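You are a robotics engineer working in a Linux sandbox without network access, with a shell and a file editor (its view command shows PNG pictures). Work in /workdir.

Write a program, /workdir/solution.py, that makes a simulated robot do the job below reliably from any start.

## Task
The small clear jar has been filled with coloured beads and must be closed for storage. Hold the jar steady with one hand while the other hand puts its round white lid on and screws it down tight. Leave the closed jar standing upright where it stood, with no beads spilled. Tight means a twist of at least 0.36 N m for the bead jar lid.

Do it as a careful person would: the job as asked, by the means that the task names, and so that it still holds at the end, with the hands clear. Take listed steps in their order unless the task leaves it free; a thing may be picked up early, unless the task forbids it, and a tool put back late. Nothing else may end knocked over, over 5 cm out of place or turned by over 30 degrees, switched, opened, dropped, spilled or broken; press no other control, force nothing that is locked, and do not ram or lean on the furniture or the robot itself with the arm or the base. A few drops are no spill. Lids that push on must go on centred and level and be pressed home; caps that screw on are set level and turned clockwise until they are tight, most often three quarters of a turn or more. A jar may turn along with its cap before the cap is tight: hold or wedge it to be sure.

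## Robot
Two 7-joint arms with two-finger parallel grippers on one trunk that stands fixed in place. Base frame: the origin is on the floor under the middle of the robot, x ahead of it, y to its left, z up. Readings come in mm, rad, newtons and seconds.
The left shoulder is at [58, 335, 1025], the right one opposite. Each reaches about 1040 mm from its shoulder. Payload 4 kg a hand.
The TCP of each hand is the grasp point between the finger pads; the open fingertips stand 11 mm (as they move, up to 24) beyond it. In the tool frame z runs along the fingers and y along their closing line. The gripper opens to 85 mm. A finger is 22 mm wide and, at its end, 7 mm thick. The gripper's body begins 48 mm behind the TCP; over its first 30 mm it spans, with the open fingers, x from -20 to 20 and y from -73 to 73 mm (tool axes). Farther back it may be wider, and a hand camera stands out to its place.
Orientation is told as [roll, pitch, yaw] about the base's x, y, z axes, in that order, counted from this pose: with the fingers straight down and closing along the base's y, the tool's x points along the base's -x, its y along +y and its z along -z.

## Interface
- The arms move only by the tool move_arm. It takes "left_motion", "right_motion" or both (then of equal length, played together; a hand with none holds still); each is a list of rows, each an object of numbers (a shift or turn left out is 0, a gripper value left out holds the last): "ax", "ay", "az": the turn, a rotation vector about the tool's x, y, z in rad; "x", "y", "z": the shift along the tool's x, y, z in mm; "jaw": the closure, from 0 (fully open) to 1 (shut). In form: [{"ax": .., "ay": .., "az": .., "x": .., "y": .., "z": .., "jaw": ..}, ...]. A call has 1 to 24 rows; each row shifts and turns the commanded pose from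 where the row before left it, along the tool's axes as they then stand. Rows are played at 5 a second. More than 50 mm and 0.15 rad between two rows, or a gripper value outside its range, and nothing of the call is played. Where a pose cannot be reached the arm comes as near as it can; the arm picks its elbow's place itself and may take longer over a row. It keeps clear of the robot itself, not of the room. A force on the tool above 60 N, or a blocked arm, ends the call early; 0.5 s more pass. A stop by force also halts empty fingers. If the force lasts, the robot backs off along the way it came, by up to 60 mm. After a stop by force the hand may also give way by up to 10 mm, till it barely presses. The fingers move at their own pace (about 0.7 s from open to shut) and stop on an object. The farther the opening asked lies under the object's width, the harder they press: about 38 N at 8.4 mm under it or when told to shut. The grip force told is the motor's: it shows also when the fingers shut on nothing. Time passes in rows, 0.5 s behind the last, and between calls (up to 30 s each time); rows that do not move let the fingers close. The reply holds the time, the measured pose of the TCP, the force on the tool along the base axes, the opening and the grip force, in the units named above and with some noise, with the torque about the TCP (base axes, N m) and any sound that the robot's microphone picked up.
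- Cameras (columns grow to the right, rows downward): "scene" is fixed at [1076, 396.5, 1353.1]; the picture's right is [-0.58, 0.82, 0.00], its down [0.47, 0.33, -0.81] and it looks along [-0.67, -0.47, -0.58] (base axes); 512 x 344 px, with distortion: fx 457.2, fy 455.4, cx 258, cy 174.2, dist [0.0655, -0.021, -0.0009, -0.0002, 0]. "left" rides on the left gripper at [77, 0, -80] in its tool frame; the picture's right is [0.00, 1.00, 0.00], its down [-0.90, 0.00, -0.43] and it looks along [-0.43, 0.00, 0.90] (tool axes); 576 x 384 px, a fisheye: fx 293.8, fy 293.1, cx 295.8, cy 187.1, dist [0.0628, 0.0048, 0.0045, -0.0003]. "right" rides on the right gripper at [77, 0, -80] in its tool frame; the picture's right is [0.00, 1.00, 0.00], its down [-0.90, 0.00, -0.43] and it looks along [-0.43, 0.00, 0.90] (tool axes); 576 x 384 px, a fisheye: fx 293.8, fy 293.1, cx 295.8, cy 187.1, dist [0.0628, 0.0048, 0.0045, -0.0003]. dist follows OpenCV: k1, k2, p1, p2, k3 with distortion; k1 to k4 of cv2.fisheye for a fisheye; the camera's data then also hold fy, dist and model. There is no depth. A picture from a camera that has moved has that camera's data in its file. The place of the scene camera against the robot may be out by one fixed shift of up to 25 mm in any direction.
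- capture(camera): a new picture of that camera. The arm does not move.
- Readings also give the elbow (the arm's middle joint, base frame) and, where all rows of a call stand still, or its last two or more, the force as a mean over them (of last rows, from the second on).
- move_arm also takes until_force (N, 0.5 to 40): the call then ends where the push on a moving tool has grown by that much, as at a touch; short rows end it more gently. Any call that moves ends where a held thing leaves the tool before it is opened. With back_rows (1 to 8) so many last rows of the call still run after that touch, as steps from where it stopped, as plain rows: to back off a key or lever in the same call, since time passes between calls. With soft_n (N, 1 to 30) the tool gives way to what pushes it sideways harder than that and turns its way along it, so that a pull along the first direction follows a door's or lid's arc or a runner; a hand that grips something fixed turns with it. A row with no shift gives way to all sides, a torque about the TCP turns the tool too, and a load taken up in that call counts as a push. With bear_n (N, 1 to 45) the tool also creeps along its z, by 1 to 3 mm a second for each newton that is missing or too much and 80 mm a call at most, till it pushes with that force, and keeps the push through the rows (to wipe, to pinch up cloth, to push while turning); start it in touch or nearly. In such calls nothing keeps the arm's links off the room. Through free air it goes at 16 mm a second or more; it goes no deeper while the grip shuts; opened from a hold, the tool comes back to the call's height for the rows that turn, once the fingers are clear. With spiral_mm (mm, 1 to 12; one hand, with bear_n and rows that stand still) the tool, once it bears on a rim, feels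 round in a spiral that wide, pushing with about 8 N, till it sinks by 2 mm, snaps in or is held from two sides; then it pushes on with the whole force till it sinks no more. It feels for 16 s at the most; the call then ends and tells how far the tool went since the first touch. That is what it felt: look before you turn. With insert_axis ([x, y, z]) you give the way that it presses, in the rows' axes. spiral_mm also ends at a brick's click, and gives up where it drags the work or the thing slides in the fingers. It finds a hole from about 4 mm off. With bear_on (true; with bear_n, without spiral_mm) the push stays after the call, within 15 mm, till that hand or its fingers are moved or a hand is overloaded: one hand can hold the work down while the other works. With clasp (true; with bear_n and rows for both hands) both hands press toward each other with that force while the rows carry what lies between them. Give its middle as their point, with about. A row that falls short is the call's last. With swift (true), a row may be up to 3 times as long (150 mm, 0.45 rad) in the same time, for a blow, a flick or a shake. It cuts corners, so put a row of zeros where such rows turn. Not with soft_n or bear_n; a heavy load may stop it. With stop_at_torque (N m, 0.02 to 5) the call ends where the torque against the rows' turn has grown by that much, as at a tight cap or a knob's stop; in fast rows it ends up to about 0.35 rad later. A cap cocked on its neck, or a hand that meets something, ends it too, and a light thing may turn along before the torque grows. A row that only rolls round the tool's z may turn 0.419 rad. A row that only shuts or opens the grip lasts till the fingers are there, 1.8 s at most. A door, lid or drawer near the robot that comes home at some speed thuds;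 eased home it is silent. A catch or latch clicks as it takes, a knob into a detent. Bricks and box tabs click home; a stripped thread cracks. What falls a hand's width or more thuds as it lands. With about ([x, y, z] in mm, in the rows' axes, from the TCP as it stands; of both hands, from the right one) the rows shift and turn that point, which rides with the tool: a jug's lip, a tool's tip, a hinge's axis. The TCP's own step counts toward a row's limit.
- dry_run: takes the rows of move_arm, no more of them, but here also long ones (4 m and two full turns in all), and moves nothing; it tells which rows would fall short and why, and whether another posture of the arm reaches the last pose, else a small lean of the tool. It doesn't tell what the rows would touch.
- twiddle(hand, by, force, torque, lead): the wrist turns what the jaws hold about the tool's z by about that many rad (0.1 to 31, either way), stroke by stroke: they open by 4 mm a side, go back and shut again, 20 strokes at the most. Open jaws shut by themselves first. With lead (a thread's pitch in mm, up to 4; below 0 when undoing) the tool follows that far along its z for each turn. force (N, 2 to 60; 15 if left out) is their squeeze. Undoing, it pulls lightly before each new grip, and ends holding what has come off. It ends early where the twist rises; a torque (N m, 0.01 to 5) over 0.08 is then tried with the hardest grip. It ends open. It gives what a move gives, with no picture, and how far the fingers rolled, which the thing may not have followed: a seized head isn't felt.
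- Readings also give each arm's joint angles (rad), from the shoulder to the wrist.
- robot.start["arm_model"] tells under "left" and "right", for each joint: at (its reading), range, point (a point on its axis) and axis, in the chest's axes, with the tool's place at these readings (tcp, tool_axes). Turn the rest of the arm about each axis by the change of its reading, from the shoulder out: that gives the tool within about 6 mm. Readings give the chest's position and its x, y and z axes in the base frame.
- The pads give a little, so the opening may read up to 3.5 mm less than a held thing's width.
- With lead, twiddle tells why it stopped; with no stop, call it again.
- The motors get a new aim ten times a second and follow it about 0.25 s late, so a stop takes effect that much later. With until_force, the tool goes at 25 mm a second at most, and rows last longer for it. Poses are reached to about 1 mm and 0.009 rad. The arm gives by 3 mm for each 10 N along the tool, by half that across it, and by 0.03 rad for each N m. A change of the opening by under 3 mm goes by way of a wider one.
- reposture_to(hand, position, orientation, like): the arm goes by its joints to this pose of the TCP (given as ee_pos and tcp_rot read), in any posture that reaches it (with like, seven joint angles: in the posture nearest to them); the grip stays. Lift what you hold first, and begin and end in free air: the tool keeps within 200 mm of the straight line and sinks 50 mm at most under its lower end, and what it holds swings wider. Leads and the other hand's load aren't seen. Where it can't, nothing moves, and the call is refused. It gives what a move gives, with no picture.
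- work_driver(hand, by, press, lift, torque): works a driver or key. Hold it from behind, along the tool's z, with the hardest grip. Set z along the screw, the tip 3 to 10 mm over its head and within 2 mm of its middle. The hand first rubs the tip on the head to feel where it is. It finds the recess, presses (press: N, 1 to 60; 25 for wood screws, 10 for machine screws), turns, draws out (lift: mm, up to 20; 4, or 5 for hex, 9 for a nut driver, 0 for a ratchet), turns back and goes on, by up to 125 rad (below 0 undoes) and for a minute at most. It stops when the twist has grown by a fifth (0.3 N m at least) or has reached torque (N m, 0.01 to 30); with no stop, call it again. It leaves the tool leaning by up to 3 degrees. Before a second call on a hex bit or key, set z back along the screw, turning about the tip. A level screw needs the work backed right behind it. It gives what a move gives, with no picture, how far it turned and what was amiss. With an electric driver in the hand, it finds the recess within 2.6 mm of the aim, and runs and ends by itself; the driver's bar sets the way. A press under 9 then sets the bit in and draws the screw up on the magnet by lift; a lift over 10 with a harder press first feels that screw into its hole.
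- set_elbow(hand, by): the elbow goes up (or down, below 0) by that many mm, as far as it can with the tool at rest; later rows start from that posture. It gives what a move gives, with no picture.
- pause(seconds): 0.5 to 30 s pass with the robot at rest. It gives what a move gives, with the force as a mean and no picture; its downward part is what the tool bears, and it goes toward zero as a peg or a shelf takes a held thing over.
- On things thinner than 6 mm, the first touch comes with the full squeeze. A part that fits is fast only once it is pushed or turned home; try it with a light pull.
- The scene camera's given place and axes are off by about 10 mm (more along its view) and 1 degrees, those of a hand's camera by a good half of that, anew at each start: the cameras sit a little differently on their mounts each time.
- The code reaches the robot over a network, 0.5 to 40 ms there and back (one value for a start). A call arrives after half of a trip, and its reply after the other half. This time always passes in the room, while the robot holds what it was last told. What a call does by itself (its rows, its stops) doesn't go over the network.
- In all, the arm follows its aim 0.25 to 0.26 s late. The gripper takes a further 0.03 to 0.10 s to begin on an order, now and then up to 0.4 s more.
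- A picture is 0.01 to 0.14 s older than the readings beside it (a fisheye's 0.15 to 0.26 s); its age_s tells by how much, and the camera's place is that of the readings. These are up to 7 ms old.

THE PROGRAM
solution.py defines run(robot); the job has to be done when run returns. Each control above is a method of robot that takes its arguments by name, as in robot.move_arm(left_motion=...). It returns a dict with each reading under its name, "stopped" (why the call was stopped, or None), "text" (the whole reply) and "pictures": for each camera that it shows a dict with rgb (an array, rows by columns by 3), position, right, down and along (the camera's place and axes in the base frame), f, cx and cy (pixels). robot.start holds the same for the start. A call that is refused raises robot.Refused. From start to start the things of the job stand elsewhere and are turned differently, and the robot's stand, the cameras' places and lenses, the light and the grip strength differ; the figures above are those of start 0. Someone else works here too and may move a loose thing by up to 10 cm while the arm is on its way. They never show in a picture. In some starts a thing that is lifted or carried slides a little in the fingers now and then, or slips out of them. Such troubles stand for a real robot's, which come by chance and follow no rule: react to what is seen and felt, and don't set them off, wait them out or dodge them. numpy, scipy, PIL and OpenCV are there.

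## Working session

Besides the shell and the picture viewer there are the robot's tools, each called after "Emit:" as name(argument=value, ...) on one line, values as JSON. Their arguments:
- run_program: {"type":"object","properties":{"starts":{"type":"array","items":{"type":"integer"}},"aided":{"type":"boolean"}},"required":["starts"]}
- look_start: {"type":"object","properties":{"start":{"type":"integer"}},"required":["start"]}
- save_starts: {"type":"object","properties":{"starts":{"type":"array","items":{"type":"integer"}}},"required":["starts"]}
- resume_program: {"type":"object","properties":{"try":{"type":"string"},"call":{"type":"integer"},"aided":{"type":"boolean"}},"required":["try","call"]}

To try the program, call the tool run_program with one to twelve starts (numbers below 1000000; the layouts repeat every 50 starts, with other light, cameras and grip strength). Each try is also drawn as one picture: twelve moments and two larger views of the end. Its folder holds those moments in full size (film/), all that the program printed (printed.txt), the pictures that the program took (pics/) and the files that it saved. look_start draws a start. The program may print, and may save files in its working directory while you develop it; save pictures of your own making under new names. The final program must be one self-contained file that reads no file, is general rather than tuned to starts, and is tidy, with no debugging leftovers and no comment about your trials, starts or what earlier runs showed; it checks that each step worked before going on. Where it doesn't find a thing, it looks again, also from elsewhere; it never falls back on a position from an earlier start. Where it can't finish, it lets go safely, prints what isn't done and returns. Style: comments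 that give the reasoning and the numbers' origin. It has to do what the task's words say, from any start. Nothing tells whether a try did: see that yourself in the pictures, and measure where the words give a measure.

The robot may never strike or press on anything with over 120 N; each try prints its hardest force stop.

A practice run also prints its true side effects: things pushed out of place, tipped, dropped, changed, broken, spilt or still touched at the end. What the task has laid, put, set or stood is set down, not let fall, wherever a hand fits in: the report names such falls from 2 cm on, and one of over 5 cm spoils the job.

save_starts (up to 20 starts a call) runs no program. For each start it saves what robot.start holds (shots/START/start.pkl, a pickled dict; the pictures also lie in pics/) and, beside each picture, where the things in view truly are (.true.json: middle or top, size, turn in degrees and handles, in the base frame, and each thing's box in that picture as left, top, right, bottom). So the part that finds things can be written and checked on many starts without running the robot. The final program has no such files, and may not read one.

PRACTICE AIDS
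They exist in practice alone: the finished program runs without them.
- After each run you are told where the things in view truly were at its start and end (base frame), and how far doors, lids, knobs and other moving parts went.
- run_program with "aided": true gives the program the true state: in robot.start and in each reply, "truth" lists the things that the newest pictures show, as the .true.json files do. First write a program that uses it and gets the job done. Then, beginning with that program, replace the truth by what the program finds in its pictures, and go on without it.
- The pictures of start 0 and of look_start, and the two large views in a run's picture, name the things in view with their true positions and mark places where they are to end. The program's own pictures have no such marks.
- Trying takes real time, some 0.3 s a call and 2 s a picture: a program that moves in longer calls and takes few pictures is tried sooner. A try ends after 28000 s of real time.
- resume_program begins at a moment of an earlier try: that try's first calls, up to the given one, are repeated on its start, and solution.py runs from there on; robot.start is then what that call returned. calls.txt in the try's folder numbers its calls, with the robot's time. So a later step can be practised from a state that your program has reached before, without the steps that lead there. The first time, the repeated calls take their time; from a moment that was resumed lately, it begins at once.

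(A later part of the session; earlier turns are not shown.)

Emit:
run_program(starts=[209,210,211,212,213,214,215,216,217,218,219,220])

```text
start 209: the program ran to its end; ended at 256 s after 173 calls; force stops 0; side effects: none; picture: runs/036_start209/film.png
truly, at the start (base frame, mm): bead jar middle [889.0, -139.0, 828.0], turned -119.0 degrees
truly, at the end (base frame, mm): bead jar middle [892.0, -139.0, 828.0], turned -120.0 degrees; bead jar lid middle [892.0, -139.0, 854.0], turned 24.0 degrees
truly, parts that move: stamping press lid turns from 0 (shut) to 181 (open) degrees: 181 at the start, 181 to 181 on the way, 181 at the end
The lid is tight: 0.62 N m after 267 degrees.
Done: the closed jar stands in its place.

start 210: the program ran to its end; ended at 249 s after 172 calls; force stops 0; side effects: none; picture: runs/036_start210/film.png
truly, at the start (base frame, mm): bead jar middle [922.0, 149.0, 828.0], turned 150.0 degrees; bead jar lid middle [870.0, -140.0, 805.0], turned -90.0 degrees
truly, at the end (base frame, mm): bead jar middle [922.0, 151.0, 828.0], turned 151.0 degrees; bead jar lid middle [922.0, 151.0, 854.0], turned 34.0 degrees
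truly, parts that move: stamping press lid turns from 0 (shut) to 181 (open) degrees: 181 at the start, 181 to 181 on the way, 181 at the end
The lid is tight: 0.61 N m after 265 degrees.
Done: the closed jar stands in its place.

start 211: the program ran to its end; ended at 250 s after 168 calls; force stops 0; side effects: none; picture: runs/036_start211/film.png
truly, at the start (base frame, mm): bead jar middle [744.0, -168.0, 828.0], turned 136.0 degrees
truly, at the end (base frame, mm): bead jar middle [744.0, -170.0, 828.0], turned 131.0 degrees; bead jar lid middle [744.0, -170.0, 854.0], turned 28.0 degrees; grey ink pad lid middle [929.0, -122.0, 820.0], turned 2.0 degrees; grey ink pad middle [929.0, -122.0, 814.0], turned 2.0 degrees
truly, parts that move: stamping press lid turns from 0 (shut) to 181 (open) degrees: 181 at the start, 181 to 181 on the way, 181 at the end
The lid is tight: 0.56 N m after 269 degrees.
Done: the closed jar stands in its place.

start 212: the program ran to its end; ended at 195 s after 136 calls; force stops 0; side effects: none; picture: runs/036_start212/film.png
truly, at the start (base frame, mm): bead jar middle [682.0, 92.0, 828.0], turned -84.0 degrees; bead jar lid middle [770.0, -90.0, 805.0], turned -90.0 degrees
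truly, at the end (base frame, mm): bead jar middle [681.0, 95.0, 828.0], turned -95.0 degrees; bead jar lid middle [681.0, 95.0, 854.0], turned 23.0 degrees; grey ink pad lid middle [929.0, -122.0, 820.0], turned 2.0 degrees; grey ink pad middle [929.0, -122.0, 814.0], turned 2.0 degrees
truly, parts that move: stamping press lid turns from 0 (shut) to 181 (open) degrees: 181 at the start, 181 to 181 on the way, 181 at the end
The lid is tight: 0.58 N m after 278 degrees.
Done: the closed jar stands in its place.

start 213: the program ran to its end; ended at 243 s after 166 calls; force stops 0; side effects: none; picture: runs/036_start213/film.png
truly, at the start (base frame, mm): bead jar middle [798.0, -119.0, 828.0], turned -86.0 degrees
truly, at the end (base frame, mm): bead jar middle [800.0, -120.0, 828.0], turned -85.0 degrees; bead jar lid middle [800.0, -120.0, 854.0], turned 27.0 degrees
truly, parts that move: stamping press lid turns from 0 (shut) to 181 (open) degrees: 181 at the start, 181 to 181 on the way, 181 at the end
The lid is tight: 0.60 N m after 267 degrees.
Done: the closed jar stands in its place.

start 214: the program ran to its end; ended at 252 s after 173 calls; force stops 0; side effects: none; picture: runs/036_start214/film.png
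truly, at the start (base frame, mm): bead jar middle [849.0, 76.0, 828.0], turned -157.0 degrees
truly, at the end (base frame, mm): bead jar middle [850.0, 78.0, 828.0], turned -159.0 degrees; bead jar lid middle [850.0, 78.0, 854.0], turned 24.0 degrees
truly, parts that move: stamping press lid turns from 0 (shut) to 181 (open) degrees: 181 at the start, 181 to 181 on the way, 181 at the end
The lid is tight: 0.58 N m after 268 degrees.
Done: the closed jar stands in its place.

start 215: the program ran to its end; ended at 265 s after 189 calls; force stops 0; side effects: none; picture: runs/036_start215/film.png
truly, at the start (base frame, mm): bead jar middle [870.0, 44.0, 828.0], turned -71.0 degrees
truly, at the end (base frame, mm): bead jar middle [871.0, 44.0, 828.0], turned -97.0 degrees; bead jar lid middle [871.0, 44.0, 854.0], turned 9.0 degrees
truly, parts that move: stamping press lid turns from 0 (shut) to 181 (open) degrees: 181 at the start, 181 to 181 on the way, 181 at the end
The lid is tight: 0.50 N m after 288 degrees.
Done: the closed jar stands in its place.

start 216: the program ran to its end; ended at 180 s after 122 calls; force stops 0; side effects: none; picture: runs/036_start216/film.png
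truly, at the start (base frame, mm): bead jar middle [792.0, 135.0, 828.0], turned -104.0 degrees
truly, at the end (base frame, mm): bead jar middle [791.0, 135.0, 828.0], turned -105.0 degrees; bead jar lid middle [791.0, 135.0, 854.0], turned 27.0 degrees; cleaning cloth middle [805.0, -674.0, 803.0], its own corners [[696.0, -577.0, 803.0], [705.0, -772.0, 803.0], [901.0, -764.0, 806.0], [893.0, -570.0, 803.0]], 100% lying open
truly, parts that move: stamping press lid turns from 0 (shut) to 181 (open) degrees: 181 at the start, 181 to 181 on the way, 181 at the end
The lid is tight: 0.57 N m after 264 degrees.
Done: the closed jar stands in its place.

start 217: the program ran to its end; ended at 240 s after 162 calls; force stops 0; side effects: none; picture: runs/036_start217/film.png
truly, at the start (base frame, mm): bead jar middle [858.0, 208.0, 828.0], turned 37.0 degrees
truly, at the end (base frame, mm): bead jar middle [861.0, 206.0, 828.0], turned 37.0 degrees; bead jar lid middle [861.0, 206.0, 854.0], turned 27.0 degrees
truly, parts that move: stamping press lid turns from 0 (shut) to 181 (open) degrees: 181 at the start, 181 to 181 on the way, 181 at the end
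The lid is tight: 0.57 N m after 264 degrees.
Done: the closed jar stands in its place.

start 218: the program ran to its end; ended at 252 s after 173 calls; force stops 0; side effects: none; picture: runs/036_start218/film.png
truly, at the start (base frame, mm): bead jar middle [893.0, 142.0, 828.0], turned 137.0 degrees
truly, at the end (base frame, mm): bead jar middle [894.0, 143.0, 828.0], turned 115.0 degrees; bead jar lid middle [894.0, 143.0, 854.0], turned 6.0 degrees
truly, parts that move: stamping press lid turns from 0 (shut) to 181 (open) degrees: 181 at the start, 181 to 181 on the way, 181 at the end
The lid is tight: 0.51 N m after 288 degrees.
Done: the closed jar stands in its place.

start 219: the program ran to its end; ended at 256 s after 178 calls; force stops 0; side effects: none; picture: runs/036_start219/film.png
truly, at the start (base frame, mm): bead jar middle [899.0, 218.0, 828.0], turned -4.0 degrees
truly, at the end (base frame, mm): bead jar middle [900.0, 218.0, 828.0], turned -4.0 degrees; bead jar lid middle [900.0, 218.0, 854.0], turned 26.0 degrees
truly, parts that move: stamping press lid turns from 0 (shut) to 181 (open) degrees: 181 at the start, 181 to 181 on the way, 181 at the end
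The lid is tight: 0.61 N m after 265 degrees.
Done: the closed jar stands in its place.

start 220: the program ran to its end; ended at 254 s after 173 calls; force stops 0; side effects: none; picture: runs/036_start220/film.png
truly, at the start (base frame, mm): bead jar middle [689.0, -107.0, 828.0], turned -162.0 degrees; bead jar lid middle [770.0, -90.0, 805.0], turned -90.0 degrees
truly, at the end (base frame, mm): bead jar middle [675.0, -105.0, 828.0], turned 172.0 degrees; bead jar lid middle [675.0, -105.0, 854.0], turned 10.0 degrees; grey ink pad lid middle [929.0, -122.0, 820.0], turned 2.0 degrees; grey ink pad middle [929.0, -122.0, 814.0], turned 2.0 degrees
truly, parts that move: stamping press lid turns from 0 (shut) to 181 (open) degrees: 181 at the start, 181 to 181 on the way, 181 at the end
The lid is tight: 0.53 N m after 275 degrees.
Done: the closed jar stands in its place.
```

View /workdir/runs/036_start220/film.png

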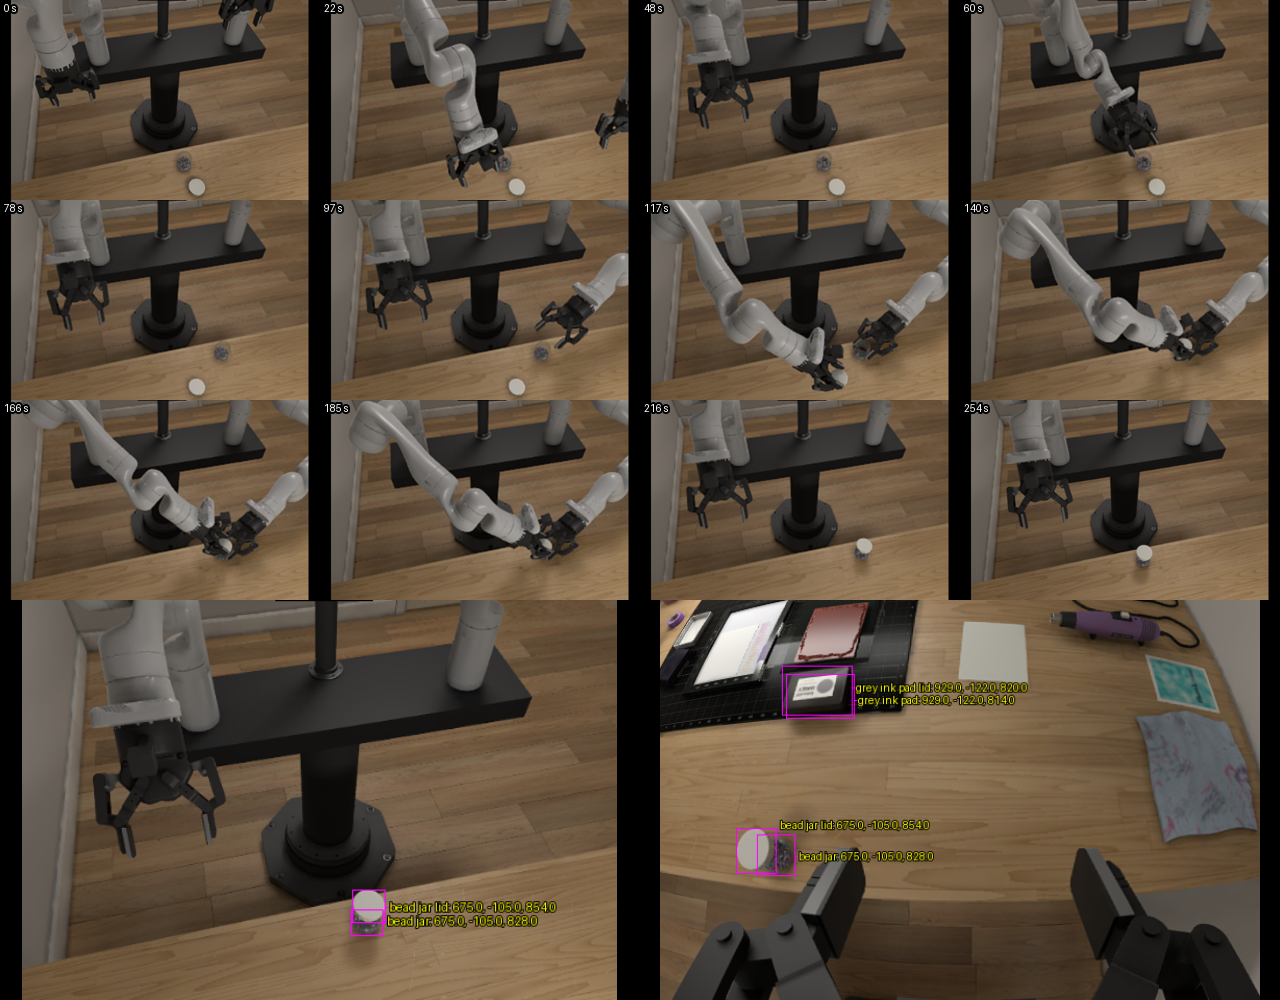

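View /workdir/runs/034_start131/film.png

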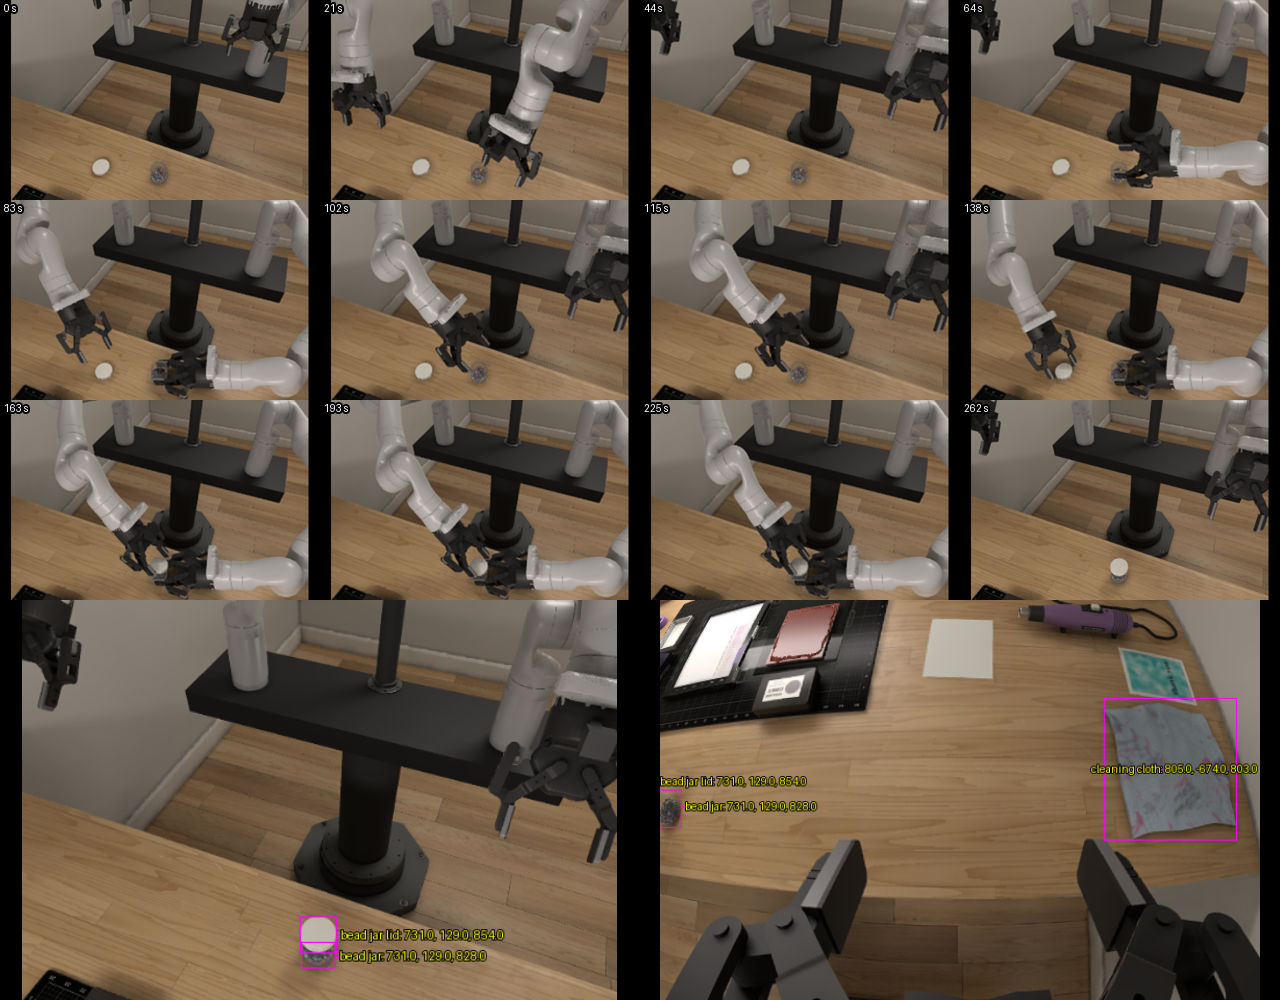

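```bash
cd /workdir; cmp solution.py dev/final_v2.py && python3 -m py_compile solution.py && echo final-ok; cat runs/034_start*/printed.txt runs/036_start*/printed.txt | grep -o 'tight: [0-9.]*' | sort | sed -n '1p;$p'
```

```text
final-ok
tight: 0.50
tight: 0.62
```

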